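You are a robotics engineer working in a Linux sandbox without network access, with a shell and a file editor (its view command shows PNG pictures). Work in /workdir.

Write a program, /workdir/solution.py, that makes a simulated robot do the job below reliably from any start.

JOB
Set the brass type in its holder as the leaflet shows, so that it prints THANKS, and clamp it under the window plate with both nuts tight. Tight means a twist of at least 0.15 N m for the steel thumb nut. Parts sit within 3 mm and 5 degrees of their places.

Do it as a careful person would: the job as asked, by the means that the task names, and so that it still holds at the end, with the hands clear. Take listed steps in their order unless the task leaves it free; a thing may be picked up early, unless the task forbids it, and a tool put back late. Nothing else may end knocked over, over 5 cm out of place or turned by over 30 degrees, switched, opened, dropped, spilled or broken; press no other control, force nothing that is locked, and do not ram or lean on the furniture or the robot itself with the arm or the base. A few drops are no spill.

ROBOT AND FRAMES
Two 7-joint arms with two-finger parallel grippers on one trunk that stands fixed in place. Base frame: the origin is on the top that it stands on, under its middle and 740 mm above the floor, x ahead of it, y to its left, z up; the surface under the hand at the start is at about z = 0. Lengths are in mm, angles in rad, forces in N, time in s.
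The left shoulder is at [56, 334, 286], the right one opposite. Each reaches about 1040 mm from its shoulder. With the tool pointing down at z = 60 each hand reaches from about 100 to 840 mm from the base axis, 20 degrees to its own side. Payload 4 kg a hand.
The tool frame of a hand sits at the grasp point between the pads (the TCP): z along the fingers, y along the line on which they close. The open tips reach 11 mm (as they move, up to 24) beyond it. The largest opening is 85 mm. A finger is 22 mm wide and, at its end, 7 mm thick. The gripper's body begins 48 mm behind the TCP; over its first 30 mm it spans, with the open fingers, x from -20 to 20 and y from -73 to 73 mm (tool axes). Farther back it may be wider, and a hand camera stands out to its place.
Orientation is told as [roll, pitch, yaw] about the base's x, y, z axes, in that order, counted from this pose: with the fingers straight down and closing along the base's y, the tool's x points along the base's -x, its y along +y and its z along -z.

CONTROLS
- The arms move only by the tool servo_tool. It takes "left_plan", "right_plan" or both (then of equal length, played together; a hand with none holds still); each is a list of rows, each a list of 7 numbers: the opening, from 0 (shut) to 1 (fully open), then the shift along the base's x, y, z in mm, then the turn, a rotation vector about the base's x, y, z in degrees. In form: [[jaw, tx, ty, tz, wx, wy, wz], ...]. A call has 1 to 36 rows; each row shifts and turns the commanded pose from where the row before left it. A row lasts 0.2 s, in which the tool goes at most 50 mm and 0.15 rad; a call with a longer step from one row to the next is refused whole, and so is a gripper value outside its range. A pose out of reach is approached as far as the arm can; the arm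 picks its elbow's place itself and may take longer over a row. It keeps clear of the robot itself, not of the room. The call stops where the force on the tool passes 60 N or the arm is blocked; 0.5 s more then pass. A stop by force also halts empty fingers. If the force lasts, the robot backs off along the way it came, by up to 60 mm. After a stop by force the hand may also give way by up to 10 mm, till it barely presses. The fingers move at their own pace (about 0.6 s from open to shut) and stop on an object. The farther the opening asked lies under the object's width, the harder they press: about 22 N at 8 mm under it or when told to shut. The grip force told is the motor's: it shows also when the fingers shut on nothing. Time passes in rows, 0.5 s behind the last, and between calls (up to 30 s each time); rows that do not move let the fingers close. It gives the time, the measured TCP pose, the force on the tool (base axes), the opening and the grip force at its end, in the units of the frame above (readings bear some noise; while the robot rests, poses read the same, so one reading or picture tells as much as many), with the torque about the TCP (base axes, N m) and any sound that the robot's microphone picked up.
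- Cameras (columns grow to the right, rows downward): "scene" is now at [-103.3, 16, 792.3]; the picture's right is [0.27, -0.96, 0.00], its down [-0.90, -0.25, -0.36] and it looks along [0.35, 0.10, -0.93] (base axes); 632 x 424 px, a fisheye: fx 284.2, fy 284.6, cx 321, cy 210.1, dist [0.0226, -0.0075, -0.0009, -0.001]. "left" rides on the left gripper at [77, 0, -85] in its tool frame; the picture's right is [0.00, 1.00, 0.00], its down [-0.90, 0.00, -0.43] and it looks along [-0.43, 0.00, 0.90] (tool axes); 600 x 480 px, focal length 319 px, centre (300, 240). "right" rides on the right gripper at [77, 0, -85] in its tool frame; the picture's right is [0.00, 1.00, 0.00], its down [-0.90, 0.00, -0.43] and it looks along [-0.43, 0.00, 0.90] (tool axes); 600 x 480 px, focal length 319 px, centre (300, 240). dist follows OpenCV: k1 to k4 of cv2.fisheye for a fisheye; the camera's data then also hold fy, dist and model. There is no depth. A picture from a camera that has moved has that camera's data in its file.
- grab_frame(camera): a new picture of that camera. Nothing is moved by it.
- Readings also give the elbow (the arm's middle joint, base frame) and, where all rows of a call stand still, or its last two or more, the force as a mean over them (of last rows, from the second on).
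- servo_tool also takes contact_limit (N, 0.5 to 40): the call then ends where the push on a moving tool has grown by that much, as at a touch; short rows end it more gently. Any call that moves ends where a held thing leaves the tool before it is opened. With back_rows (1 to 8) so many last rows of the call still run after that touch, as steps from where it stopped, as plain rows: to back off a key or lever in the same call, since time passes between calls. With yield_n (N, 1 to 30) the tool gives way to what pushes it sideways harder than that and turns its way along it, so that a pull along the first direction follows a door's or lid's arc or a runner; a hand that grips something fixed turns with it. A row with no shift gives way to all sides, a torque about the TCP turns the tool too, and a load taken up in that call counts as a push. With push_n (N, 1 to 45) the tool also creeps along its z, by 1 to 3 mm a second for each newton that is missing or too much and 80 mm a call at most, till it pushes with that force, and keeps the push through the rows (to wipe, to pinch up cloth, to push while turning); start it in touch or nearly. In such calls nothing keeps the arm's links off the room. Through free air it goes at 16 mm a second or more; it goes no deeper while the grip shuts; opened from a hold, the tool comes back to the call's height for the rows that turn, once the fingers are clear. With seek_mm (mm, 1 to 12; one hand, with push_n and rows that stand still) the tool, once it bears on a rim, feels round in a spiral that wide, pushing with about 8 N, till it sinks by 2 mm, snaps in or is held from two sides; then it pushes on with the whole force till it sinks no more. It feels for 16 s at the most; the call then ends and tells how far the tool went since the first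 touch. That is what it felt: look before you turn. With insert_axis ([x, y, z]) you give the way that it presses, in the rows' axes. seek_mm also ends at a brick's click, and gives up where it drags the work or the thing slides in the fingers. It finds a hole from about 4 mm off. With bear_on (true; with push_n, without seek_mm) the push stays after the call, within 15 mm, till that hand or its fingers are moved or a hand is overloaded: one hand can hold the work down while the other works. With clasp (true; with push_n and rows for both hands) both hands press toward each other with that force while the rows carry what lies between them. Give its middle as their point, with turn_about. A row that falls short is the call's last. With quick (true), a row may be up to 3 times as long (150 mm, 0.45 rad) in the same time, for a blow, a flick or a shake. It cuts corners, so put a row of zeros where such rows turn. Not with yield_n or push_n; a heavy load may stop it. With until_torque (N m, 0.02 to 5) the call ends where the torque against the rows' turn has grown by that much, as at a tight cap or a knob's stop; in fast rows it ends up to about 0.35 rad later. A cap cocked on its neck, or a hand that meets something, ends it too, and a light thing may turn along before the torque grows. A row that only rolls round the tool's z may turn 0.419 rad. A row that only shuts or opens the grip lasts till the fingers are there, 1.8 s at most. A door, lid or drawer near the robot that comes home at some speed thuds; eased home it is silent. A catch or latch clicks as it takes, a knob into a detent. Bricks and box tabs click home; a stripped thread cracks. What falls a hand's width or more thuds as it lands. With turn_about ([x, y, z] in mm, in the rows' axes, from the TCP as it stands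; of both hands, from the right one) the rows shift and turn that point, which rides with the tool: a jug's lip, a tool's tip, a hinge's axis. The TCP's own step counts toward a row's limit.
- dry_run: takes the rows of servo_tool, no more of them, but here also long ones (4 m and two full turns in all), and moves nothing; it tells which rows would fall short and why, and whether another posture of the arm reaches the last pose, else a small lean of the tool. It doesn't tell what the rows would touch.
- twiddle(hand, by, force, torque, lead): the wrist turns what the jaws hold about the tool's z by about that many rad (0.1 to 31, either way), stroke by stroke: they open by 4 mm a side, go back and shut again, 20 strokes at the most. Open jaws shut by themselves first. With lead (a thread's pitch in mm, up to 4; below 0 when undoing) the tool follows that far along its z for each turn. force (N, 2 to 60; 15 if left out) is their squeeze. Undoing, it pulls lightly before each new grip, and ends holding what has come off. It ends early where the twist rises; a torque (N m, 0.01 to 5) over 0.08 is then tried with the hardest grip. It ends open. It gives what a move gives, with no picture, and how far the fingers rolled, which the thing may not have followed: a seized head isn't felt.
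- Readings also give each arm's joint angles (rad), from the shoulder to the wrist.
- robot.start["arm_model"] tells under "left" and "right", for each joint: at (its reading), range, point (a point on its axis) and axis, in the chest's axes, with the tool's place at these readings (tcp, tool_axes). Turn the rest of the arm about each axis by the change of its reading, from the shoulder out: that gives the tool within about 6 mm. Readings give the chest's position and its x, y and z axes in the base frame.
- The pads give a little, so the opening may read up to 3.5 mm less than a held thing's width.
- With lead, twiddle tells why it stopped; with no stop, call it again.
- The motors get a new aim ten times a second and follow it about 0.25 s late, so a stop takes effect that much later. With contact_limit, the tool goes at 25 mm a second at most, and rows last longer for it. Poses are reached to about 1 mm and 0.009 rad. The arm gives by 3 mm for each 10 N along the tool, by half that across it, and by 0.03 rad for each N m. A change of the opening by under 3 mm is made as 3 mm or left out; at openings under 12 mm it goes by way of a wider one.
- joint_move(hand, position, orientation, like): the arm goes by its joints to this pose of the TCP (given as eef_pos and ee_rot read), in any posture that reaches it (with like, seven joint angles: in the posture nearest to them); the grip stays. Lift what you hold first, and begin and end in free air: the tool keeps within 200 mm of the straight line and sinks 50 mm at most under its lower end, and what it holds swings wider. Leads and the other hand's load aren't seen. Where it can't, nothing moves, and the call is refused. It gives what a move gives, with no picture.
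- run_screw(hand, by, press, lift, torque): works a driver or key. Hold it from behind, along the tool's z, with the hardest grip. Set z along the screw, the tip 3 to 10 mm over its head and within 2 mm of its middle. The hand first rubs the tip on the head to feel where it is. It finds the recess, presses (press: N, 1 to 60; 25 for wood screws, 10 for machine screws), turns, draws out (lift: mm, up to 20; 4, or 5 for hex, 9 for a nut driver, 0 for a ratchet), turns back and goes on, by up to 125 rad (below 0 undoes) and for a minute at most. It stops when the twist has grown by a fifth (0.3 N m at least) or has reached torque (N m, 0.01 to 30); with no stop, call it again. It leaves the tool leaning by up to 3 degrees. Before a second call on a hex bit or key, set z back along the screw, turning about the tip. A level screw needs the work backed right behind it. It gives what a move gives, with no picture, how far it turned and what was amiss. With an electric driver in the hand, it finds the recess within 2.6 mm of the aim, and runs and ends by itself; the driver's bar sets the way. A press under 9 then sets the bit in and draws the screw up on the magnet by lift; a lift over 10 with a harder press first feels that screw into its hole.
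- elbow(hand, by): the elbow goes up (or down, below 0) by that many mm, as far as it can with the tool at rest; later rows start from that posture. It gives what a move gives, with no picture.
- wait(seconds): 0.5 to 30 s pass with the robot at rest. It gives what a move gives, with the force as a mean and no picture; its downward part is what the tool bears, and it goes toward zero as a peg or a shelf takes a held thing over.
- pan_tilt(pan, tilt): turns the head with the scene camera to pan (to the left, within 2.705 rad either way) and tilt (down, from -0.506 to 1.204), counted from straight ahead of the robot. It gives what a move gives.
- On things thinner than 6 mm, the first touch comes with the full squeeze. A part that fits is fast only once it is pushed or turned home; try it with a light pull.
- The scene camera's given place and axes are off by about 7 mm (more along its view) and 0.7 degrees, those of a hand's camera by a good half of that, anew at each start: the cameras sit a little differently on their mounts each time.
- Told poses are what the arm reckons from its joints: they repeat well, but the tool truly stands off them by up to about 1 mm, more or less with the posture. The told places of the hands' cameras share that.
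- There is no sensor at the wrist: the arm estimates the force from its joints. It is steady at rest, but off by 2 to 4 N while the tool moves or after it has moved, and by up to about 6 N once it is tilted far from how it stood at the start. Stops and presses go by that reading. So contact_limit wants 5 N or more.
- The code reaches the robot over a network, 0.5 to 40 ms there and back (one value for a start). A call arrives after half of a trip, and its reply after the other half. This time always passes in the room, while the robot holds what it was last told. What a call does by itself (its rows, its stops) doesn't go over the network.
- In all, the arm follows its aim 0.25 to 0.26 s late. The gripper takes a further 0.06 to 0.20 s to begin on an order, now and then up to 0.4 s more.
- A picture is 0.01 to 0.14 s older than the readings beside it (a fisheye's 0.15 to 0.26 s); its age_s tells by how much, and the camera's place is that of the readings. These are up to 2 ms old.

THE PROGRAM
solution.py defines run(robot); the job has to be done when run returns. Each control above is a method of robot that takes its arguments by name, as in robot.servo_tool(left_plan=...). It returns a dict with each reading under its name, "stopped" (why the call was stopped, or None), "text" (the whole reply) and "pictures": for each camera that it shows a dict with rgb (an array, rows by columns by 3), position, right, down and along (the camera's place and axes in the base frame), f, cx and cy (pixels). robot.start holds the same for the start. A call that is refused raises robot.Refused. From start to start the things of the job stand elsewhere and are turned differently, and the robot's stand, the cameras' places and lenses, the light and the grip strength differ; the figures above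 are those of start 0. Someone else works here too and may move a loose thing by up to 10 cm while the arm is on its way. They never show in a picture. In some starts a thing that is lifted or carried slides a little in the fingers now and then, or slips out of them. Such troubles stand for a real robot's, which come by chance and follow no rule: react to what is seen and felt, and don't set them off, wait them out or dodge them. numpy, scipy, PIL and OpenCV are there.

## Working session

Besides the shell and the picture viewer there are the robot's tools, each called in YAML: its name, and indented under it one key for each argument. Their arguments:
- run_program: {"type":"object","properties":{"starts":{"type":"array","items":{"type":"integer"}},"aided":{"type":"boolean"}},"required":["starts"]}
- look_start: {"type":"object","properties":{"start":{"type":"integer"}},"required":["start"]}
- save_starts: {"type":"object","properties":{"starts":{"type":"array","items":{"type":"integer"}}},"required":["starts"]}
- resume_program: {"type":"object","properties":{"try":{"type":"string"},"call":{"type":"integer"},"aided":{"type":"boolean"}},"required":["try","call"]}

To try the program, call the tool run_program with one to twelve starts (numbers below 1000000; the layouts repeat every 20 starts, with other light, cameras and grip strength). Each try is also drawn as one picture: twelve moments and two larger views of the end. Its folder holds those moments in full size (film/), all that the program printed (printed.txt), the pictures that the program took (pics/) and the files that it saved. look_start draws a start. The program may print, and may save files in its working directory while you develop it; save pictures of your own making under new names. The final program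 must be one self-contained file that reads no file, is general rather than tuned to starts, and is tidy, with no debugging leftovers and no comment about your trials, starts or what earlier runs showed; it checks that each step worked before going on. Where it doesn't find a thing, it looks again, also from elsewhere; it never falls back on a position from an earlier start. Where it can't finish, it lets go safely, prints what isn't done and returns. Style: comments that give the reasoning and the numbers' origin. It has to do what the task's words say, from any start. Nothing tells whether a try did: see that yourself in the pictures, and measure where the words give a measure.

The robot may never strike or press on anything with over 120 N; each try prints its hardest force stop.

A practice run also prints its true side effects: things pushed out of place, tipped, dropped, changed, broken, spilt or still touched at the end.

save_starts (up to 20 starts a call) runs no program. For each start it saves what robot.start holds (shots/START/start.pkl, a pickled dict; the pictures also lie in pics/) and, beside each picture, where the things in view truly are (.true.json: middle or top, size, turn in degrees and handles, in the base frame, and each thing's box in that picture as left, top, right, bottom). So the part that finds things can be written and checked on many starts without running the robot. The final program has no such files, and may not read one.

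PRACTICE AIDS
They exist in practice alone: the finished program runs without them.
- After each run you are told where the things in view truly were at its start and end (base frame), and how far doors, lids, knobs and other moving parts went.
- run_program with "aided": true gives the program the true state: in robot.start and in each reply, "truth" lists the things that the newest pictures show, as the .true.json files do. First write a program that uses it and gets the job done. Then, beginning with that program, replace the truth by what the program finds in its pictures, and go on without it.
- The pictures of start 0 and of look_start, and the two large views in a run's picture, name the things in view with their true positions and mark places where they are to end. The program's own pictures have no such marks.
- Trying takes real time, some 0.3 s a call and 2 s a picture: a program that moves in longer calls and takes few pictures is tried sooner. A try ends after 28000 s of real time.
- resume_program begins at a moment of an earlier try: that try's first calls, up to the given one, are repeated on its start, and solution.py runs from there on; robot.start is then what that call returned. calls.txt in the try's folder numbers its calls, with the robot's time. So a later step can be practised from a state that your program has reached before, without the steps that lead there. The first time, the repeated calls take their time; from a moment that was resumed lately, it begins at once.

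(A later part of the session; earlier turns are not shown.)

```bash
cd /workdir; cat dev/p1_parts.py dev/zlog.py dev/lib.py dev/fake.py; ls runs | tail -15; ls runs/025_start18
```

```text
# ---------------------------------------------------------------- the parts
# Their sizes were measured by fitting edges in close pictures from several sides. Each part has its own axes,
# with z up. A type's and a nut's origin is its middle; that of the others is the middle of the top face.

WORD = "THANKS"
BOARD_TOP = 8.0  # above the table
HOLDER_HEIGHT = 17.0
HOLDER_TOP = BOARD_TOP + HOLDER_HEIGHT
POCKET_LENGTH, POCKET_WIDTH, POCKET_DEPTH = 127.7, 31.2, 7.0
PLAY = 0.3  # left between two types; the pocket is 4 mm longer than the word, and the rest is kept for the last one
STUD_X, STUD_HEIGHT = 101.0, 15.0
PLATE_WIDTH, WINDOW_WIDTH, PLATE_THICKNESS = 52.0, 24.0, 5.0
PLATE_REST = 23.0  # its top, while it lies on the two blocks of the board
TYPE_HEIGHT, BODY_WIDTH, FOOT_WIDTH, FOOT_HEIGHT = 22.0, 22.0, 30.0, 7.0  # the glyph stands 1 mm higher
NUT_WIDTH, NUT_HEIGHT = 22.0, 10.0
PITCH = 1.0  # of the M6 thread
LEAFLET_LEAN = 28.0  # back from the vertical

# Each type's thickness along x, and its mirrored glyph: the outline, then any hole. Y and L are spares.
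HALF_S = np.array([(-6.7, 5.5), (-4.2, 3.3), (-2.6, 4.7), (0.0, 5.2), (2.6, 4.7), (3.9, 3.4), (2.4, 2.0), (-2.5, 1.4),
                   (-5.7, 0.1), (-7.2, -2.4), (-7.1, -4.7), (-5.8, -6.7), (-3.0, -8.2), (0.0, -8.5), (3.0, -8.1),
                   (5.2, -7.0)])
TYPES = {
    "T": (19.8, [(-8.3, 8.5), (-8.3, 5.2), (-1.6, 5.2), (-1.6, -8.5), (1.6, -8.5), (1.6, 5.2), (8.3, 5.2), (8.3, 8.5)]),
    "H": (21.0, [(-8.9, 8.5), (-8.9, -8.5), (-5.5, -8.5), (-5.5, -1.6), (5.5, -1.6), (5.5, -8.5), (8.9, -8.5),
                 (8.9, 8.5), (5.5, 8.5), (5.5, 1.6), (-5.5, 1.6), (-5.5, 8.5)]),
    "A": (23.2, [(-10.0, -8.5), (-6.4, -8.5), (-4.8, -5.4), (4.8, -5.4), (6.4, -8.5), (10.0, -8.5), (2.3, 8.5),
                 (-2.3, 8.5)], [(-3.4, -2.1), (0.0, 5.4), (3.4, -2.1)]),
    "N": (21.7, [(-9.3, -8.5), (-5.3, -8.5), (5.9, 4.1), (5.9, -8.5), (9.3, -8.5), (9.3, 8.5), (5.3, 8.5), (-5.9, -4.1),
                 (-5.9, 8.5), (-9.3, 8.5)]),
    "K": (20.4, [(8.6, -8.5), (8.6, 8.5), (5.3, 8.5), (5.3, 0.6), (-3.8, 8.5), (-8.7, 8.5), (-0.4, 1.2), (-8.6, -8.5),
                 (-4.2, -8.5), (2.1, -0.9), (5.3, -3.7), (5.3, -8.5)]),
    "S": (17.6, np.r_[HALF_S, -HALF_S]),
    "Y": (21.6, [(-9.3, 8.5), (-1.7, -1.4), (-1.7, -8.5), (1.7, -8.5), (1.7, -1.4), (9.3, 8.5), (5.0, 8.5), (0.0, 1.9),
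                 (-5.0, 8.5)]),
    "L": (16.6, [(6.7, 8.5), (3.4, 8.5), (3.4, -5.2), (-6.7, -5.2), (-6.7, -8.5), (6.7, -8.5)]),
}


class Shape:
    """Boxes that a part fills, rounded off by a radius, and the points of its edges (see line)."""

    def __init__(self, solids, edges=(), radius=0.0):
        self.solids, self.radius = solids, radius
        self.edges = np.reshape(list(itertools.chain(*edges)), (-1, 4, 3))
        self.corners = np.concatenate([*map(corners, solids), self.edges[:, 0]])  # all points that may stand out

    def skin(self):
        return np.concatenate([skin(solid, 6) for solid in self.solids])


class Thing:
    """A shape at a pose. A type is named by its letter, or "type" while its glyph has not been read."""

    def __init__(self, name, pose, shape=None):
        self.name, self.pose, self.shape = name, pose, shape or SHAPES[name]

    @property
    def position(self):
        return self.pose[:3, 3]

    def corners(self):
        return carry(self.pose, self.shape.corners)

    def distance(self, points):
        local = carry(inverse(self.pose), points)
        return np.min([box_distance(solid, local) for solid in self.shape.solids], axis=0) - self.shape.radius

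    def is_under(self, points):
        """Which points lie within the rectangle of its outline, at whatever height."""
        return np.all(abs(carry(inverse(self.pose), points)[..., :2]) < self.shape.corners[:, :2].max(0), axis=-1)

    def touches(self, points, margin):
        """Whether any point comes within the margin. A box round the whole thing rules most of them out first."""
        ends, room = self.corners(), margin + self.shape.radius
        for axis in (2, 0, 1):
            points = points[(points[:, axis] < ends[:, axis].max() + room)
                            & (points[:, axis] > ends[:, axis].min() - room)]
        return len(points) > 0 and self.distance(points).min() < margin

    def hides(self, eye, points):
        """Which points it hides from an eye. Its boxes shrink a hair, so that their own edges show."""
        back = inverse(self.pose)
        eye, points = carry(back, eye), carry(back, points)
        growth = np.array([[-1], [1]]) * (self.shape.radius - 0.1)
        return np.any([box_hides(solid + growth, eye, points) for solid in self.shape.solids], axis=0)


def line(start, end, spacing, facing=(0, 0, 0)):
    """Points along an edge, each with its direction and two sides from which it shows (zero for any side)."""
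    along = np.subtract(end, start)
    count = max(1, round(np.linalg.norm(along) / spacing))
    return [[start + along * (index + 0.5) / count, unit(along), facing, facing] for index in range(count)]


def loop(outline, spacing, side=0):
    """A closed edge. A level, anticlockwise one may show from outside (side 1) or from inside (-1) alone."""
    return [point for start, end in zip(outline, np.roll(outline, -1, axis=0))
            for point in line(start, end, spacing, side * np.cross(end - start, (0, 0, 1)))]


def prism(outline, depth, spacing):
    ridges = [point for start in outline for point in line(start, start + depth, spacing)]
    return loop(outline, spacing) + loop(outline + depth, spacing) + ridges


def level(points, z):
    return np.c_[points, np.full(len(points), z)]


def rectangle(length, width):
    return level([(-1, -1), (1, -1), (1, 1), (-1, 1)], 0) * (length / 2, width / 2, 0)


def spokes(count):
    angles = np.arange(count) * 2 * np.pi / count
    return level(np.c_[np.cos(angles), np.sin(angles)], 0)


def circle(x, z, radius, count, facing=(0, 0, 0), outward=False):
    return [[(x, 0, z) + radius * spoke, np.cross((0, 0, 1), spoke), facing, spoke if outward else facing]
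            for spoke in spokes(count)]


def framed(outer, inner, height):
    """The four boxes round an opening."""
    (length, width), (inner_length, inner_width) = np.divide(outer, 2), np.divide(inner, 2)
    return [solid for side in (-1, 1) for solid in (box((side * inner_length, side * length), 2 * width, (-height, 0)),
                                                    box(2 * length, (side * inner_width, side * width), (-height, 0)))]


def glyph_edges(glyph, spacing):
    """The black glyph's outline is its lower edge on the near side, else its upper one."""
    return [loop(level(outline, TYPE_HEIGHT / 2 + z), spacing, side)
            for outline in glyph for z, side in ((0, 1), (1, -1))]


def type_shape(thickness, *glyph):
    """A body on a wider foot."""
    top, shoulder = TYPE_HEIGHT / 2, FOOT_HEIGHT - TYPE_HEIGHT / 2
    half = [(FOOT_WIDTH / 2, -top), (FOOT_WIDTH / 2, shoulder), (BODY_WIDTH / 2, shoulder), (BODY_WIDTH / 2, top)]
    profile = np.array([(-thickness / 2, side * y, z) for side in (1, -1) for y, z in half[::side]])
    edges = [prism(profile, (thickness, 0, 0), 3), *glyph_edges(glyph, 2.5)]
    return Shape([box(thickness, BODY_WIDTH, TYPE_HEIGHT), box(thickness, FOOT_WIDTH, (-top, shoulder))], edges)


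def holder_shape():
    outer, pocket = (236, 46), (POCKET_LENGTH, POCKET_WIDTH)
    solids = framed(outer, pocket, HOLDER_HEIGHT) + [box(*pocket, (-HOLDER_HEIGHT, -POCKET_DEPTH))]
    solids += [box((x - 3, x + 3), 6, (0, STUD_HEIGHT)) for x in (-STUD_X, STUD_X)]
    return Shape(solids, [loop(rectangle(*outer), 5), prism(rectangle(*pocket), (0, 0, -POCKET_DEPTH), 5)])


def plate_shape():
    outer, window = (232, PLATE_WIDTH), (129, WINDOW_WIDTH)
    edges = [prism(rectangle(*size), (0, 0, -PLATE_THICKNESS), 5) for size in (outer, window)]
    return Shape(framed(outer, window, PLATE_THICKNESS), edges + [circle(x, 0, 3.3, 8) for x in (-STUD_X, STUD_X)])


def nut_shape():
    """Both faces look the same, but the thread only takes it with its z up."""
    edges = [circle(0, side * NUT_HEIGHT / 2, radius, count, (0, 0, side), outward) for side in (-1, 1)
             for radius, count, outward in ((10.9, 28, True), (3.1, 12, False))]
    return Shape([box(20, 9, NUT_HEIGHT), box(9, 20, NUT_HEIGHT), box(15.5, 15.5, NUT_HEIGHT)], edges)


SHAPES = {letter: type_shape(*sizes) for letter, sizes in TYPES.items()}
GLYPHS = {letter: Shape(SHAPES[letter].solids, glyph_edges(glyph, 1.5)) for letter, (_, *glyph) in TYPES.items()}
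SHAPES.update(type=type_shape(20.5), holder=holder_shape(), plate=plate_shape(), nut=nut_shape(),
              blocks=Shape([box((x - 6, x + 6), 38, (-15, -PLATE_THICKNESS)) for x in (-78, 78)]),
              lump=Shape([box(0, 0, 0)], radius=18),  # brass that has not been made out
              board=Shape([box(700, 300, (-BOARD_TOP, 0))], [loop(rectangle(700, 300), 15)]))
KNURL = Shape(SHAPES["nut"].solids,  # the grooves round a nut
              [line(11 * spoke - (0, 0, 4.5), 11 * spoke + (0, 0, 4.5), 3, spoke) for spoke in spokes(24)])


def seat(name, side=0):
    """A part's place in the holder's axes. Mirrored type reads from right to left, so T goes to the +x end."""
    if name == "plate":
        return shift(z=PLATE_THICKNESS)
    if name == "nut":
        return shift(side * STUD_X, 0, PLATE_THICKNESS + NUT_HEIGHT / 2)
    end = POCKET_LENGTH / 2 - sum(PLAY + TYPES[letter][0] for letter in WORD[:WORD.index(name) + 1])
    if name == WORD[-1]:  # in the middle of the gap that is left
        end = (end + PLAY - POCKET_LENGTH / 2) / 2
    return shift(end + TYPES[name][0] / 2, 0, TYPE_HEIGHT / 2 - POCKET_DEPTH)




# ======== development only
import builtins, time as _time, traceback, pickle
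np.set_printoptions(precision=2, suppress=True, linewidth=220)
_log = open("log.txt", "w"); _S = dict(n=0, pic=0, clock=0.0, depth=0, job=None, t0=_time.time(), dbg=0)
def L(*a): builtins.print(f"[{_S['n']:4d} {_S['clock']:6.0f} {_time.time()-_S['t0']:5.0f}]" + " " * _S['depth'], *a, file=_log, flush=True)
def print(*a): builtins.print(*a); L("PRINT", *a)
def six(P): return np.r_[P[:3, 3], rotation_vector(P @ turn(z=-heading(P)))[:2], heading(P)]
def _s(x):
    if isinstance(x, Thing): return f"{x.name}{six(x.pose)}"
    if isinstance(x, Hand): return x.name
    if isinstance(x, Grip): return f"grip{six(x.tool@DOWN)}w{x.width}"
    if isinstance(x, np.ndarray): return str(six(x if x[2, 2] > 0 else x @ DOWN) if x.shape == (4, 4) else x)
    if isinstance(x, (list, tuple)): return f"<{len(x)}>" if len(x) > 8 or (x and isinstance(x[0], View)) else "(" + ",".join(map(_s, x)) + ")"
    if isinstance(x, float): return f"{x:.2f}"
    if isinstance(x, (View, Survey)) or callable(x): return "."
    return str(x)
def _wrap(cls, name):
    f = getattr(cls, name)
    def g(self, *a, **k):
        L(">", name, *map(_s, a)); _S['depth'] += 1
        try: r = f(self, *a, **k)
        finally: _S['depth'] -= 1
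        if r is not None and not isinstance(r, (View, Survey)): L("<", name, _s(r))
        return r
    setattr(cls, name, g)
for _n in "survey set_up calibrate turn_holder_by_mark find_large_parts find_again examine find_types find_nuts find_stray take_stock recover confirm choose_grip pick_up lay_out sight_load lower_into set_type inspect_row lay_plate start_nut slack tighten get_clear".split():
    if hasattr(Job, _n): _wrap(Job, _n)
for _n in "take release put_down let_down screw wrench".split(): _wrap(Hand, _n)
_glide = Hand.glide
def glide(self, target, pace=20.0, feel=False):
    r = _glide(self, target, pace, feel); L("glide", _s(target), "miss", offset(target, self.pose), "TOUCH" if r else "", f"w{self.width}"); return r
Hand.glide = glide
_view = View.__init__
def view_init(self, *a):
    _view(self, *a); self.n = _S['n']; self.args = a
View.__init__ = view_init
def _draw(view, things, others):
    im = cv2.resize((255 * (view.image[:, :, ::-1] / 255.) ** .7).astype('u1'), None, fx=2, fy=2, interpolation=cv2.INTER_CUBIC)
    for t in things:
        p, u, n = sight(t, view, [o for o in others if o is not t])
        for q, ok in zip(u, distinct(u, n)): cv2.circle(im, tuple(np.round(((q + .5) * 2 - .5) * 16).astype(int)), 16, (0, 0, 255) if ok else (255, 128, 0), -1, cv2.LINE_AA, 4)
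    return im
_fit = fit; _rec = recognise; _S['quiet'] = False; _FITS = []
def fit(things, views, spread, reaches=(6, 4, 3, 2, 2), others=(), riders=(), calibrate=False):
    before = [t.pose for t in things]; r = _fit(things, views, spread, reaches, others, riders, calibrate)
    if not _S['quiet']:
        for t, b, m in zip(things, before, r): L("fit", _s(t), "by", offset(b, t.pose), f"met {m:.2f}", "views", [v.n for v in views] if len(views) < 4 else len(views))
        if calibrate: L("mount", offset(np.eye(4), views[0].camera.mount))
        _FITS.append(dict(views=[v.n for v in views], things=[(t.name, b, t.pose) for t, b in zip(things, before)], others=[(t.name, t.pose) for t in others if t not in things], spread=spread, reaches=reaches, met=r, riders=[(t.name, t.pose) for t in riders]))
    return r
def recognise(name, spot, views, others, ground):
    _S['quiet'] = True
    try: r = _rec(name, spot, views, others, ground)
    finally: _S['quiet'] = False
    L("recognise", [v.n for v in views], _s(r)); return r
_VIEWS = {}
_look = Hand.look
def look(self):
    v = _look(self); _VIEWS[v.n] = dict(hand=self.name, told=v.told, f=v.focal, centre=v.centre, tool=self.pose, width=self.width, truth=_S.get('truth'), load=self.load and (self.load.name, self.load.pose), bias=self.camera.bias)
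    if self.load and _S.get('truth'):
        t = min(_S['truth'], key=lambda t: np.linalg.norm(t['centre'] - self.load.position)); L('TRUTH', t['name'], t['centre'], t['yaw'], t['tilt'], 'vs', _s(self.load))
    return v
Hand.look = look
_move = Job.move_holder
class _R:
    def __init__(s, r): s.r = r; s.start = r.start; s.Refused = r.Refused
    def __getattr__(s, name):
        def f(**k):
            _S['n'] += 1
            try: r = getattr(s.r, name)(**k)
            except s.r.Refused as e: L("REFUSED", name, str(e)[:200]); raise
            _S['clock'] = r.get('clock', _S['clock'])
            if name == 'grab_frame' and 'truth' in r: _S['truth'] = r['truth'] if isinstance(r['truth'], list) else r['truth']['things']
            if name == 'twiddle': L('twiddle', {x: r[x] for x in r if x in ('stopped', 'fingers rolled', 'strokes')}, r['text'].split('clock')[0], r[k['hand'] + '_eef_pos'], r[k['hand'] + '_width'])
            elif name == 'dry_run':
                if 'no clear' in r['text']: L('dry', r['text'][-90:].replace('\n', ' '))
            elif r.get('stopped') and 'as much as was asked' not in r['stopped']: L("STOPPED", name, r['stopped'])
            for line in r.get('text', '').split('\n'):
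                if 'sound' in line or 'heard' in line or 'thud' in line: L("SOUND", line)
            return r
        return f
_init = Job.__init__
def job_init(self, robot): _init(self, robot); _S['job'] = self
Job.__init__ = job_init
_run = run
def run(robot):
    try: _run(_R(robot))
    except Exception: L(traceback.format_exc()); builtins.print(traceback.format_exc()[-600:])
    j = _S['job']
    for t in j.obstacles()[5:]: L("END", _s(t), offset(j.holder.pose, t.pose) if j.holder and j.is_over_holder(t) else "")
    pickle.dump(dict(fits=_FITS, views=_VIEWS, cams={h.name: (h.camera.mount, h.camera.felt, h.camera.bias, h.camera.place) for h in j.hands}), open("dbg.pkl", "wb"))
import sys,pickle,glob,time,json,os
sys.path.insert(0,'/workdir/dev')
for _f in sorted(glob.glob('/workdir/dev/p[0-9]_*.py')): exec(compile(open(_f).read(),_f,'exec'))
np.set_printoptions(precision=2,suppress=True,linewidth=220)
from lay import things as true_things
RUNS=sorted(glob.glob('/workdir/runs/00[78]_*/data.pkl'))
def blank_camera():
    c=Camera.__new__(Camera);c.mount=np.eye(4);c.bias=np.eye(4);c.place=np.eye(4);c.felt=np.zeros(2,np.float32);return c
def old_view(v,cam):
    V=View(v,cam,v['pose'],v['width']);V.told=pose_of(v['position'],[v[k] for k in('right','down','along')]);V.free[4:440,4:-4]=True;V.free&=~V.silhouette(v['pose'],finger_boxes(v['width']),.5);return V
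def loadrun(f):
    D=pickle.load(open(f,'rb'));cams={h:blank_camera() for h in('left','right')};V={}
    for k,v in D.items():
        V[k]=old_view(v,cams[v['hand']]);V[k].truth=v['truth'] if isinstance(v['truth'],list) else v['truth']['things'];V[k].target=v.get('target');V[k].tool=v['pose'];V[k].opening=v['width']
    return int(f.split('start')[1].split('/')[0]),V,cams
def draw(view,things,s=2,roi=None,others=(),gam=.7,label=''):
    im=cv2.resize((255*(view.image[:,:,::-1]/255.)**gam).astype('u1'),None,fx=s,fy=s,interpolation=cv2.INTER_CUBIC)
    for t in things:
        p,u,n=sight(t,view,[o for o in others if o is not t]);d=distinct(u,n)
        for q,ok in zip(u,d): cv2.circle(im,tuple(np.round(((q+.5)*s-.5)*16).astype(int)),14,(0,0,255) if ok else (255,128,0),-1,cv2.LINE_AA,4)
    if roi is not None:
        c=(view.project(np.array(roi[0],float))+.5)*s;im=cv2.getRectSubPix(im,(int(roi[1]*s),int(roi[-1]*s)),tuple(map(float,c.round()+.5)))
    cv2.putText(im,label,(3,14),0,.45,(0,255,255),1);return im
def sheet(ims,cols,f='/workdir/w/a.png'):
    H=max(i.shape[0] for i in ims);W=max(i.shape[1] for i in ims);ims=[cv2.copyMakeBorder(i,0,H-i.shape[0],0,W-i.shape[1],0) for i in ims]
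    while len(ims)%cols: ims.append(ims[0]*0)
    cv2.imwrite(f,np.vstack([np.hstack(ims[i:i+cols]) for i in range(0,len(ims),cols)]))
def six(P): return np.r_[P[:3,3],rotation_vector(P@turn(z=-heading(P)))[:2],heading(P)]
class Run:
    def __init__(s,d):
        s.d=d if '/' in d else glob.glob(f'/workdir/runs/*{d}')[0];s.D=pickle.load(open(s.d+'/dbg.pkl','rb'));s.cams={}
        for h,c in s.D['cams'].items(): s.cams[h]=Camera.__new__(Camera);s.cams[h].mount,s.cams[h].felt,s.cams[h].bias=c[:3];s.cams[h].place=c[3] if len(c)>3 else np.eye(4)
        s.fits=s.D['fits']
    def view(s,n):
        v=s.D['views'][n];rgb=cv2.imread(sorted(glob.glob(s.d+'/pics/*.png'),key=lambda f:int(f.split('/')[-1].split('_')[0]))[3+list(s.D['views']).index(n)])[:,:,::-1];T=v['told']
        V=View(dict(rgb=rgb,position=T[:3,3],right=T[:3,0],down=T[:3,1],along=T[:3,2],f=v['f'],cx=v['centre'][0]+.5,cy=v['centre'][1]+.5),s.cams[v['hand']],v['tool'],v['width']);V.told=T;V.free[4:440,4:-4]=True;V.free&=~V.silhouette(v['tool'],finger_boxes(v['width']),.5);V.tool=v['tool'];V.n=n;V.opening=v['width'];V.truth=v.get('truth');V.load=v.get('load');return V
    def at(s,n): return [f for f in s.fits if n in f['views']]
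    def show(s,n,scale=1,roi=None,which=None):
        ts=[Thing(a,c) for f in s.at(n) for a,c in [(x[0],x[2]) for x in f['things']]+f['riders'] if which in(None,a)];o=[Thing(*x) for f in s.at(n)[-1:] for x in f['others']]
        return draw(s.view(n),ts,scale,(ts[0].position,*roi) if roi else None,[x for x in o if x.name not in [t.name for t in ts]],label=str(n))
exec(open('/workdir/dev/lib.py').read())
class Fake:
    class Refused(Exception): pass
    def __init__(s,n): s.start=pickle.load(open(f'/workdir/shots/{n}/start.pkl','rb'))
    def dry_run(s,**k): return dict(text='')
def fake_job(n=9):
    j=Job(Fake(n));j.board=Thing('board',shift(337,7,8)@turn(z=-89));j.holder=Thing('holder',shift(282,6,25)@turn(z=-89));j.plate=Thing('plate',shift(394,-81,23)@turn(z=-89));return j
022_start4
022_start9
023_start5
024_start5
024_start9
025_start10
025_start11
025_start12
025_start13
025_start14
025_start15
025_start16
025_start17
025_start18
025_start19
calls.txt
dbg.pkl
film
film.png
log.txt
pics
printed.txt
solution.py
```

```bash
cd /workdir; for n in 10 11 12 13 14 15 16 17 18 19; do echo "== $n"; cut -c1-160 runs/025_start$n/printed.txt | head -30; done
```

```text
== 10
While trying to look round: the left hand has no clear way.
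While trying to look round: the left hand has no clear way.
While trying to look round: the left hand has no clear way.
While trying to look round: the left hand has no clear way.
While trying to look round: the left hand has no clear way.
While trying to look round: the left hand has no clear way.
While trying to look round: the left hand has no clear way.
While trying to look round: the left hand has no clear way.
While withdrawing: the left hand has no clear way.
Not done: set the T, set the H, set the A, set the N, set the K, set the S, lay the plate on, put the first nut on, put the second nut on, tighten the first nut
== 11
Done: THANKS is set and clamped.
== 12
While trying to look round: the left hand has no clear way.
While trying to look round: the left hand has no clear way.
While trying to look round: the left hand has no clear way.
While trying to look round: the left hand has no clear way.
While trying to look round: the left hand has no clear way.
While trying to look round: the left hand has no clear way.
While trying to look round: the left hand has no clear way.
While trying to look round: the left hand has no clear way.
While withdrawing: the left hand has no clear way.
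Not done: set the T, set the H, set the A, set the N, set the K, set the S, lay the plate on, put the first nut on, put the second nut on, tighten the first nut
== 13
While trying to set the T: the fingers have not got the T.
While trying to put the second nut on: there is no clear way to put the nut down.
While trying to put the second nut on: there is no clear way to put the nut down.
Done: THANKS is set and clamped.
== 14
While trying to set the H: there is no clear way to put the type down.
While trying to set the H: the fingers have not got the type.
While trying to set the H: the fingers have not got the type.
While trying to set the H: the fingers have not got the type.
While trying to set the H: the fingers have not got the type.
Done: THANKS is set and clamped.
== 15
While trying to put the first nut on: the nut has slipped out of the fingers.
Done: THANKS is set and clamped.
== 16
While trying to set the H: there is no clear way to put the H down.
While trying to set the H: there is no clear way to put the H down.
While trying to set the H: there is no clear way to put the H down.
While trying to put the first nut on: there is no clear way to put the nut down.
While trying to put the first nut on: there is no clear way to put the nut down.
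Done: THANKS is set and clamped.
== 17
Done: THANKS is set and clamped.
== 18
While trying to put the first nut on: the nut has slipped out of the fingers.
While trying to put the second nut on: there is no clear way to put the nut down.
While trying to put the second nut on: there is no clear way to put the nut down.
While trying to put the second nut on: there is no clear way to put the nut down.
While trying to look round: the nut has slipped out of the fingers.
While trying to tighten the second nut: the nut is not on its stud.
While trying to tighten the second nut: the nut is not on its stud.
While trying to tighten the second nut: the nut is not on its stud.
While trying to put the second nut on: the fingers have not got the nut.
While trying to tighten the second nut: the nut is not on its stud.
While trying to put the second nut on: the fingers have not got the nut.
While trying to tighten the second nut: the nut is not on its stud.
While trying to tighten the second nut: the nut is not on its stud.
While trying to tighten the second nut: the nut is not on its stud.
While trying to put the second nut on: the fingers have not got the nut.
While trying to tighten the second nut: the nut is not on its stud.
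Not done: tighten the second nut
== 19
While trying to set the K: the fingers have not got the K.
While trying to put the first nut on: there is no clear way to put the nut down.
While trying to put the first nut on: there is no clear way to put the nut down.
While trying to put the first nut on: there is no clear way to put the nut down.
While trying to put the first nut on: there is no clear way to put the nut down.
While trying to put the first nut on: there is no clear way to put the nut down.
While trying to put the first nut on: there is no clear way to put the nut down.
While trying to put the first nut on: there is no clear way to put the nut down.
While trying to put the first nut on: there is no clear way to put the nut down.
Not done: put the first nut on, put the second nut on, tighten the first nut, tighten the second nut
```

```bash
cd /workdir; cat dev/p5_recognise.py; sed -n 1,200p dev/p4_find.py
```

```text
def attitudes(tilts, spins):
    """Turns that tip a part by each of these angles, to all sides in steps of about 20 degrees."""
    return [turn(z=side) @ turn(y=angle) @ turn(z=spin) for angle in tilts for spin in spins
            for side in np.linspace(0, 360, int(1 + 18 * np.sin(np.radians(angle))), endpoint=False)]


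def doubled(normals):
    """Directions as doubled angles, like View.grain."""
    return np.c_[normals[:, 0] ** 2 - normals[:, 1] ** 2, 2 * normals.prod(1)].astype(np.float32)


def suggest(name, spot, turns, views, count):
    """The things near a spot whose edges best match the views, when each view may shift them by up to 26 pixels."""
    windows = [np.lib.stride_tricks.sliding_window_view(np.pad(view.grain, ((26, 26), (26, 26), (0, 0))), (53, 53),
                                                        (0, 1))[..., ::2, ::2] for view in views]
    shifts = np.mgrid[-26:27:2, -26:27:2][::-1].reshape(2, -1).T
    nearness = np.exp(-np.sum(shifts ** 2, axis=1) / 60 ** 2)
    shape, ranked = Shape(KNURL.solids, [KNURL.edges, SHAPES[name].edges]) if name == "nut" else None, []
    for attitude in turns:
        thing, score = Thing(name, shift(*spot) @ attitude, shape), 0
        planes, levels = [0.3 * np.eye(3)], [0.3 * spot]
        for view, window in zip(views, windows):
            _, pixels, normals = sight(thing, view)
            columns, rows = pixels.round().astype(int).T
            match = np.tensordot(doubled(normals), window[rows, columns]).ravel() * nearness / (len(pixels) + 10)
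            ray = view.pose[:3, :3] @ unit(np.r_[view.project(spot) + shifts[match.argmax()] - view.centre, view.focal])
            planes.append(4 * (np.eye(3) - np.outer(ray, ray)))
            levels.append(planes[-1] @ view.eye)
            score += match.max()
        thing.pose[:3, 3] = np.linalg.lstsq(np.concatenate(planes), np.concatenate(levels), rcond=None)[0]
        ranked.append((score, Thing(name, thing.pose)))
    return [thing for _, thing in sorted(ranked, key=lambda entry: -entry[0])[:count]]


def agreement(thing, views, others):
    """How well the pictures' grain runs along a thing's edges, from -1 to 1."""
    products = []
    for view in views:
        _, pixels, normals = sight(thing, view, others)
        columns, rows = pixels.round().astype(int).T
        products.extend(np.sum(doubled(normals) * view.grain[rows, columns], axis=1))
    return sum(products) / (len(products) + 10)


def stencil(letter):
    """A type's top face in cells of 0.5 mm, rows along y: 0 on the glyph and 1 round it."""
    thickness, *glyph = TYPES[letter]
    size = np.array([round(thickness) - 2, BODY_WIDTH - 2])
    fine = np.ones((10 * size[::-1]).astype(int), np.float32)
    cv2.fillPoly(fine, [(10 * (outline + size / 2) - 0.5).round().astype(np.int32) for outline in glyph], 0)
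    return blur(cv2.resize(fine, None, fx=0.2, fy=0.2, interpolation=cv2.INTER_AREA), 1)


STENCILS = {letter: stencil(letter) for letter in TYPES}


def read_glyph(thing, views):
    """The letter on a type, turned and shifted to suit its glyph, and how well that correlates (0 if out of sight)."""
    face = np.dstack([*np.mgrid[-13.25:13.5:0.5, -13.25:13.5:0.5][::-1], np.full((54, 54), TYPE_HEIGHT / 2 + 0.5)])
    patch = np.zeros((54, 54), np.float32)
    for view in views:
        pixels = view.project(carry(thing.pose, face))
        facing = unit(view.eye - thing.position) @ thing.pose[:3, 2]
        if facing > 0.35 and view.shows(pixels[9:-9, 9:-9]).mean() > 0.9:
            red = sample(view.image[..., 0], pixels)
            patch += facing ** 2 * np.minimum(red / (np.percentile(red[9:-9, 9:-9], 75) + 1), 1.1)
    best = thing, 0.0
    for letter, quarter in itertools.product(TYPES, range(4)):
        match = cv2.matchTemplate(np.rot90(patch, quarter).copy(), STENCILS[letter], cv2.TM_CCOEFF_NORMED)
        if match.max() > best[1]:
            y, x = (np.unravel_index(match.argmax(), match.shape) - (np.array(match.shape) - 1) / 2) / 2
            best = Thing(letter, thing.pose @ turn(z=90 * quarter) @ shift(x, y)), match.max()
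    return best


def cover(thing, views, others):
    """How well a type's outline, less its top face, and the brass near it cover each other in the views."""
    both = either = 0
    for view in views:
        outline, near, top = (view.silhouette(thing.pose, solids) for solids in (
            thing.shape.solids, [box(34, 40, 34)], [box(19, 19, (11, 12))]))
        counted = near & (view.brass | ~top) & (outline | view.beside(others, 0)) & view.free
        both += np.sum(outline & view.brass & counted)
        either += np.sum((outline | view.brass) & counted)
    return both / max(either, 1)


def hollowness(nut, views):
    """How much darker a nut's hole is than its face, in the views that look onto a face."""
    face, darkness = np.r_[[(0, 0, 0)], 7 * spokes(12)], [0]
    for view, side in itertools.product(views, (-1, 1)):
        if side * unit(view.eye - nut.position) @ nut.pose[:3, 2] > 0.25:
            pixels = view.project(carry(nut.pose @ shift(z=side * NUT_HEIGHT / 2), face))
            hole, *ring = sample(view.image[..., 1], pixels[None])[0] + 5
            darkness.append(1 - hole / np.percentile(ring, 25))
    return max(darkness)


def signs(thing, views, others):
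    """What speaks for a thing besides the edges that it meets: the brass that it covers, or a nut's knurl and hole."""
    if thing.name != "nut":
        return cover(thing, views, others)
    knurl = agreement(Thing("nut", thing.pose, KNURL), views, others)
    return agreement(thing, views, others) + (knurl + min(1.5 * hollowness(thing, views), 0.85)) / 2


UPRIGHT = (3, 3, 3, 0.2, 0.2, 12)  # how far a suggestion may be off, if it stands level
ANYHOW = (3, 3, 3, 12, 12, 12)


def recognise(name, spot, views, others, ground):
    """The type or nut at a spot, or None. Most stand upright, so that is tried first and wins a close call.

    The share of its edges that are met and the other signs count about 1 each. A true pose makes 1.7 or more.
    """
    spins, steepest, best_score = ((0,), 90, 1.5) if name == "nut" else (range(0, 180, 15), 180, 1.25)
    best = None
    for tilts, spread, count, bonus in (((0,), UPRIGHT, 3, 0.1), (range(15, steepest + 1, 15), ANYHOW, 24, 0)):
        for thing in suggest(name, spot, attitudes(tilts, spins), views, count):
            fit([thing], views, spread, (8, 6, 4, 3), others)
            if name == "type":
                letter, match = read_glyph(thing, views)
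                thing = letter if match > 0.75 else thing
            score = bonus + fit([thing], views, spread, (4, 3, 2, 2), others)[0] + signs(thing, views, others)
            sunk = any(body.touches(thing.corners(), -2.5) for body in ground)
            if score > best_score and not sunk and (spread is UPRIGHT or tilt(thing.pose) > 10):  # a lean is 15 or more
                best, best_score = thing, score
        if best and best.name in TYPES and best_score > 1.6:
            break
    return best


# ---------------------------------------------------------------- finding things

CELL = 2.0
GRID = np.mgrid[-60:620:CELL, -520:520:CELL].transpose(1, 2, 0)  # the part of the table that the hands can work on
TEAL, STEEL = (-0.62, -0.08), (0.10, -0.03)  # the tints of the plate and the holder (see View.tint)


def likeness(tint, wanted, tolerance):
    return np.exp(-np.sum((cv2.blur(tint, (3, 3)) - np.float32(wanted)) ** 2, axis=-1) / tolerance ** 2)


class Survey:
    """Views from high up, laid over one another on the table's grid. They tell roughly where things are."""

    def __init__(self, views, blockers):
        self.views, self.seen = views, []
        points = self.points(15).reshape(-1, 3)
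        for view in views:
            seen = view.shows(view.project(points))
            for body in blockers:
                seen[seen] = ~body.hides(view.eye, points[seen])
            self.seen.append(seen.reshape(GRID.shape[:2]))

    @staticmethod
    def points(z):
        return np.dstack([GRID, np.full(GRID.shape[:2], z)])

    def flatten(self, view, image, z):
        return sample(image, view.project(self.points(z)))

    def mean(self, maps):
        return sum(one * seen for one, seen in zip(maps, self.seen)) / np.maximum(np.sum(self.seen, axis=0), 1)

    def balance(self):
        """Learns each camera's tint of the felt, which is the bluer of the two large areas, felt and table."""
        for camera in {view.camera for view in self.views}:
            tints = np.concatenate([self.flatten(view, view.tint(), 0)[seen]
                                    for view, seen in zip(self.views, self.seen) if view.camera is camera])
            warmth = tints[:, 0] - tints[:, 1]
            camera.felt += np.median(tints[warmth < np.percentile(warmth, (15, 80)).mean()], axis=0)

    def rectangle(self, name, tint, tolerance, z):
        """The thing at the pose where its outline best parts its tint inside from other tints outside."""
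        match = self.mean([self.flatten(view, likeness(view.tint(), tint, tolerance), z) for view in self.views])
        match = cv2.resize(match.astype(np.float32), None, fx=0.5, fy=0.5, interpolation=cv2.INTER_AREA)
        outline = box(*np.ptp(Thing(name, np.eye(4)).corners()[:, :2], axis=0), 1e3)
        span = int(outline[1, 0] / CELL / 2) + 25
        around = level(np.mgrid[-span:span + 1, -span:span + 1].reshape(2, -1).T * 2 * CELL, 0)
        best = -1.0, None
        for angle in np.arange(0, 180, 2.0):
            depth = box_distance(outline, carry(turn(z=-angle), around)).reshape(2 * span + 1, -1)
            inside, outside = (depth < 0) & (depth > -16), (depth >= 0) & (depth < 16)
            score = cv2.filter2D(match, -1, inside / inside.sum() - outside / outside.sum(),
                                 borderType=cv2.BORDER_CONSTANT)
            row, column = np.unravel_index(score.argmax(), score.shape)
            if score.max() > best[0]:
                best = score.max(), shift(*GRID[2 * row, 2 * column] + CELL / 2, z) @ turn(z=angle)
        return Thing(name, best[1])

    def plate(self):
        """The plate, however it has fallen: the pose at which all views show teal on it, and none round it."""
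        flat = self.rectangle("plate", TEAL, 0.25, PLATE_REST)
        teals = [blur(likeness(view.tint(), TEAL, 0.25), 1.5) * view.free for view in self.views]
        points = level(np.mgrid[-126:127:6, -37:38:2].reshape(2, -1).T, -PLATE_THICKNESS / 2)
        weights = np.where(flat.distance(carry(flat.pose, points)) < 0, -1, 1)

        def misfit(step):
            world = carry(moved(flat.pose, step), points)
            return sum(sample(teal, view.project(world)[None])[0] @ weights for view, teal in zip(self.views, teals))

        starts = itertools.product([0], [0], (-8, 12), (-20, 0, 20), [0], [0])
        results = [minimize(misfit, start, method="Nelder-Mead", options={
            "initial_simplex": start + np.diag([5, 5, 5, 8, 3, 3, 0])[:, :6], "xatol": 0.3, "fatol": 5})
            for start in starts]
        return Thing("plate", moved(flat.pose, min(results, key=lambda result: result.fun).x))

    def leaflet(self, board):
        """The leaflet's stand as a slab: of all slopes behind the board, the one on which the views agree best."""
        printed = level(np.mgrid[20:130:3.0, -200:200:3.0].reshape(2, -1).T, 0)
        prints = [blur(view.image[..., 1], 1) - blur(view.image[..., 1], 5) for view in self.views]

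        def accord(pose):
            pixels = [view.project(carry(pose, printed))[None] for view in self.views]
            values = np.array([sample(image, at) * view.shows(at)
                               for view, image, at in zip(self.views, prints, pixels)])
            return np.sum(values.sum(0) ** 2) / max(np.sum(values ** 2), 1)

        edge = shift(board.corners()[:, 0].max(), board.position[1])
        slopes = [edge @ shift(x) @ turn(z=angle) @ turn(y=LEAFLET_LEAN - 90)
                  for x in np.arange(0, 100, 2.0) for angle in range(-6, 7, 2)]
        return Thing("leaflet", max(slopes, key=accord), Shape([box((-300, 310), 1400, (-300, 0))]))

    def peaks(self, score, floor, z, known):
        """The places where a score peaks, best first, away from the things that are known."""
        points, found = self.points(z), []
        score = np.where(np.any(self.seen, axis=0), score, 0)
        for thing in known:
            score[thing.distance(points) < 8] = 0
        while score.max() > floor and len(found) < 12:
            found.append(points[np.unravel_index(score.argmax(), score.shape)])
            score[np.linalg.norm(points - found[-1], axis=-1) < 24] = 0
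        return found

    def brass_spots(self, parts, room):
        """The places of brass that none of these parts accounts for."""
        masks = [(view.brass & view.beside(parts, 2)).astype(np.float32) for view in self.views]
        brass = self.mean([self.flatten(view, mask, 18) for view, mask in zip(self.views, masks)])
        return self.peaks(blur(brass, 5 / CELL), 0.45, 18, room)

    def steel_spots(self, board, known):
        """Patches of a nut's size that differ from the felt or the table round them; steel may look dark or white."""
        points = self.points(0)
        beyond = box_distance(board.shape.solids[0] * (1, 1, 1e3), carry(inverse(board.pose), points))
        bare = np.min([thing.distance(self.points(13)) for thing in known], axis=0) > 8
        contrasts = []
        for view, seen in zip(self.views, self.seen):
            flat = self.flatten(view, np.dstack([np.log(view.image[..., 1] + 4) / 0.5, view.tint() / 0.2]), 13)
            contrast = np.ones(beyond.shape)
            for side in (-1, 1):  # within 4 mm of the board's edge, either may show
                ground = (side * beyond > 4) & seen & bare
                usual = blur(flat * ground[..., None], 12) / (blur(ground, 12)[..., None] + 1e-6)
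                contrast = np.where(side * beyond > -4, np.minimum(contrast, np.linalg.norm(flat - usual, axis=-1)),
                                    contrast)
            contrasts.append(contrast)
        contrast = blur(self.mean(contrasts) * bare, 4 / CELL)
        ring = [np.roll(contrast, (22 / CELL * spoke[:2]).round().astype(int), (0, 1)) for spoke in spokes(12)]
        trust = np.minimum(np.sum(self.seen, axis=0) / 2, 1)
        return self.peaks((contrast - np.percentile(ring, 85, axis=0)) * trust, 0.25, 13, known)

    def spots_on(self, plate, known):
        """Patches on the plate that are neither teal nor brass. A glyph or a bare stud is too small to count."""
        z = plate.position[2] + NUT_HEIGHT
        odd = [((likeness(view.tint(), TEAL, 0.3) < 0.3) & ~view.brass).astype(np.float32) for view in self.views]
        odd = self.mean([self.flatten(view, mask, z) for view, mask in zip(self.views, odd)])
        over = plate.is_under(self.points(z))
        return self.peaks(blur(odd * over, 5 / CELL), 0.6, z - NUT_HEIGHT / 2, known)
```

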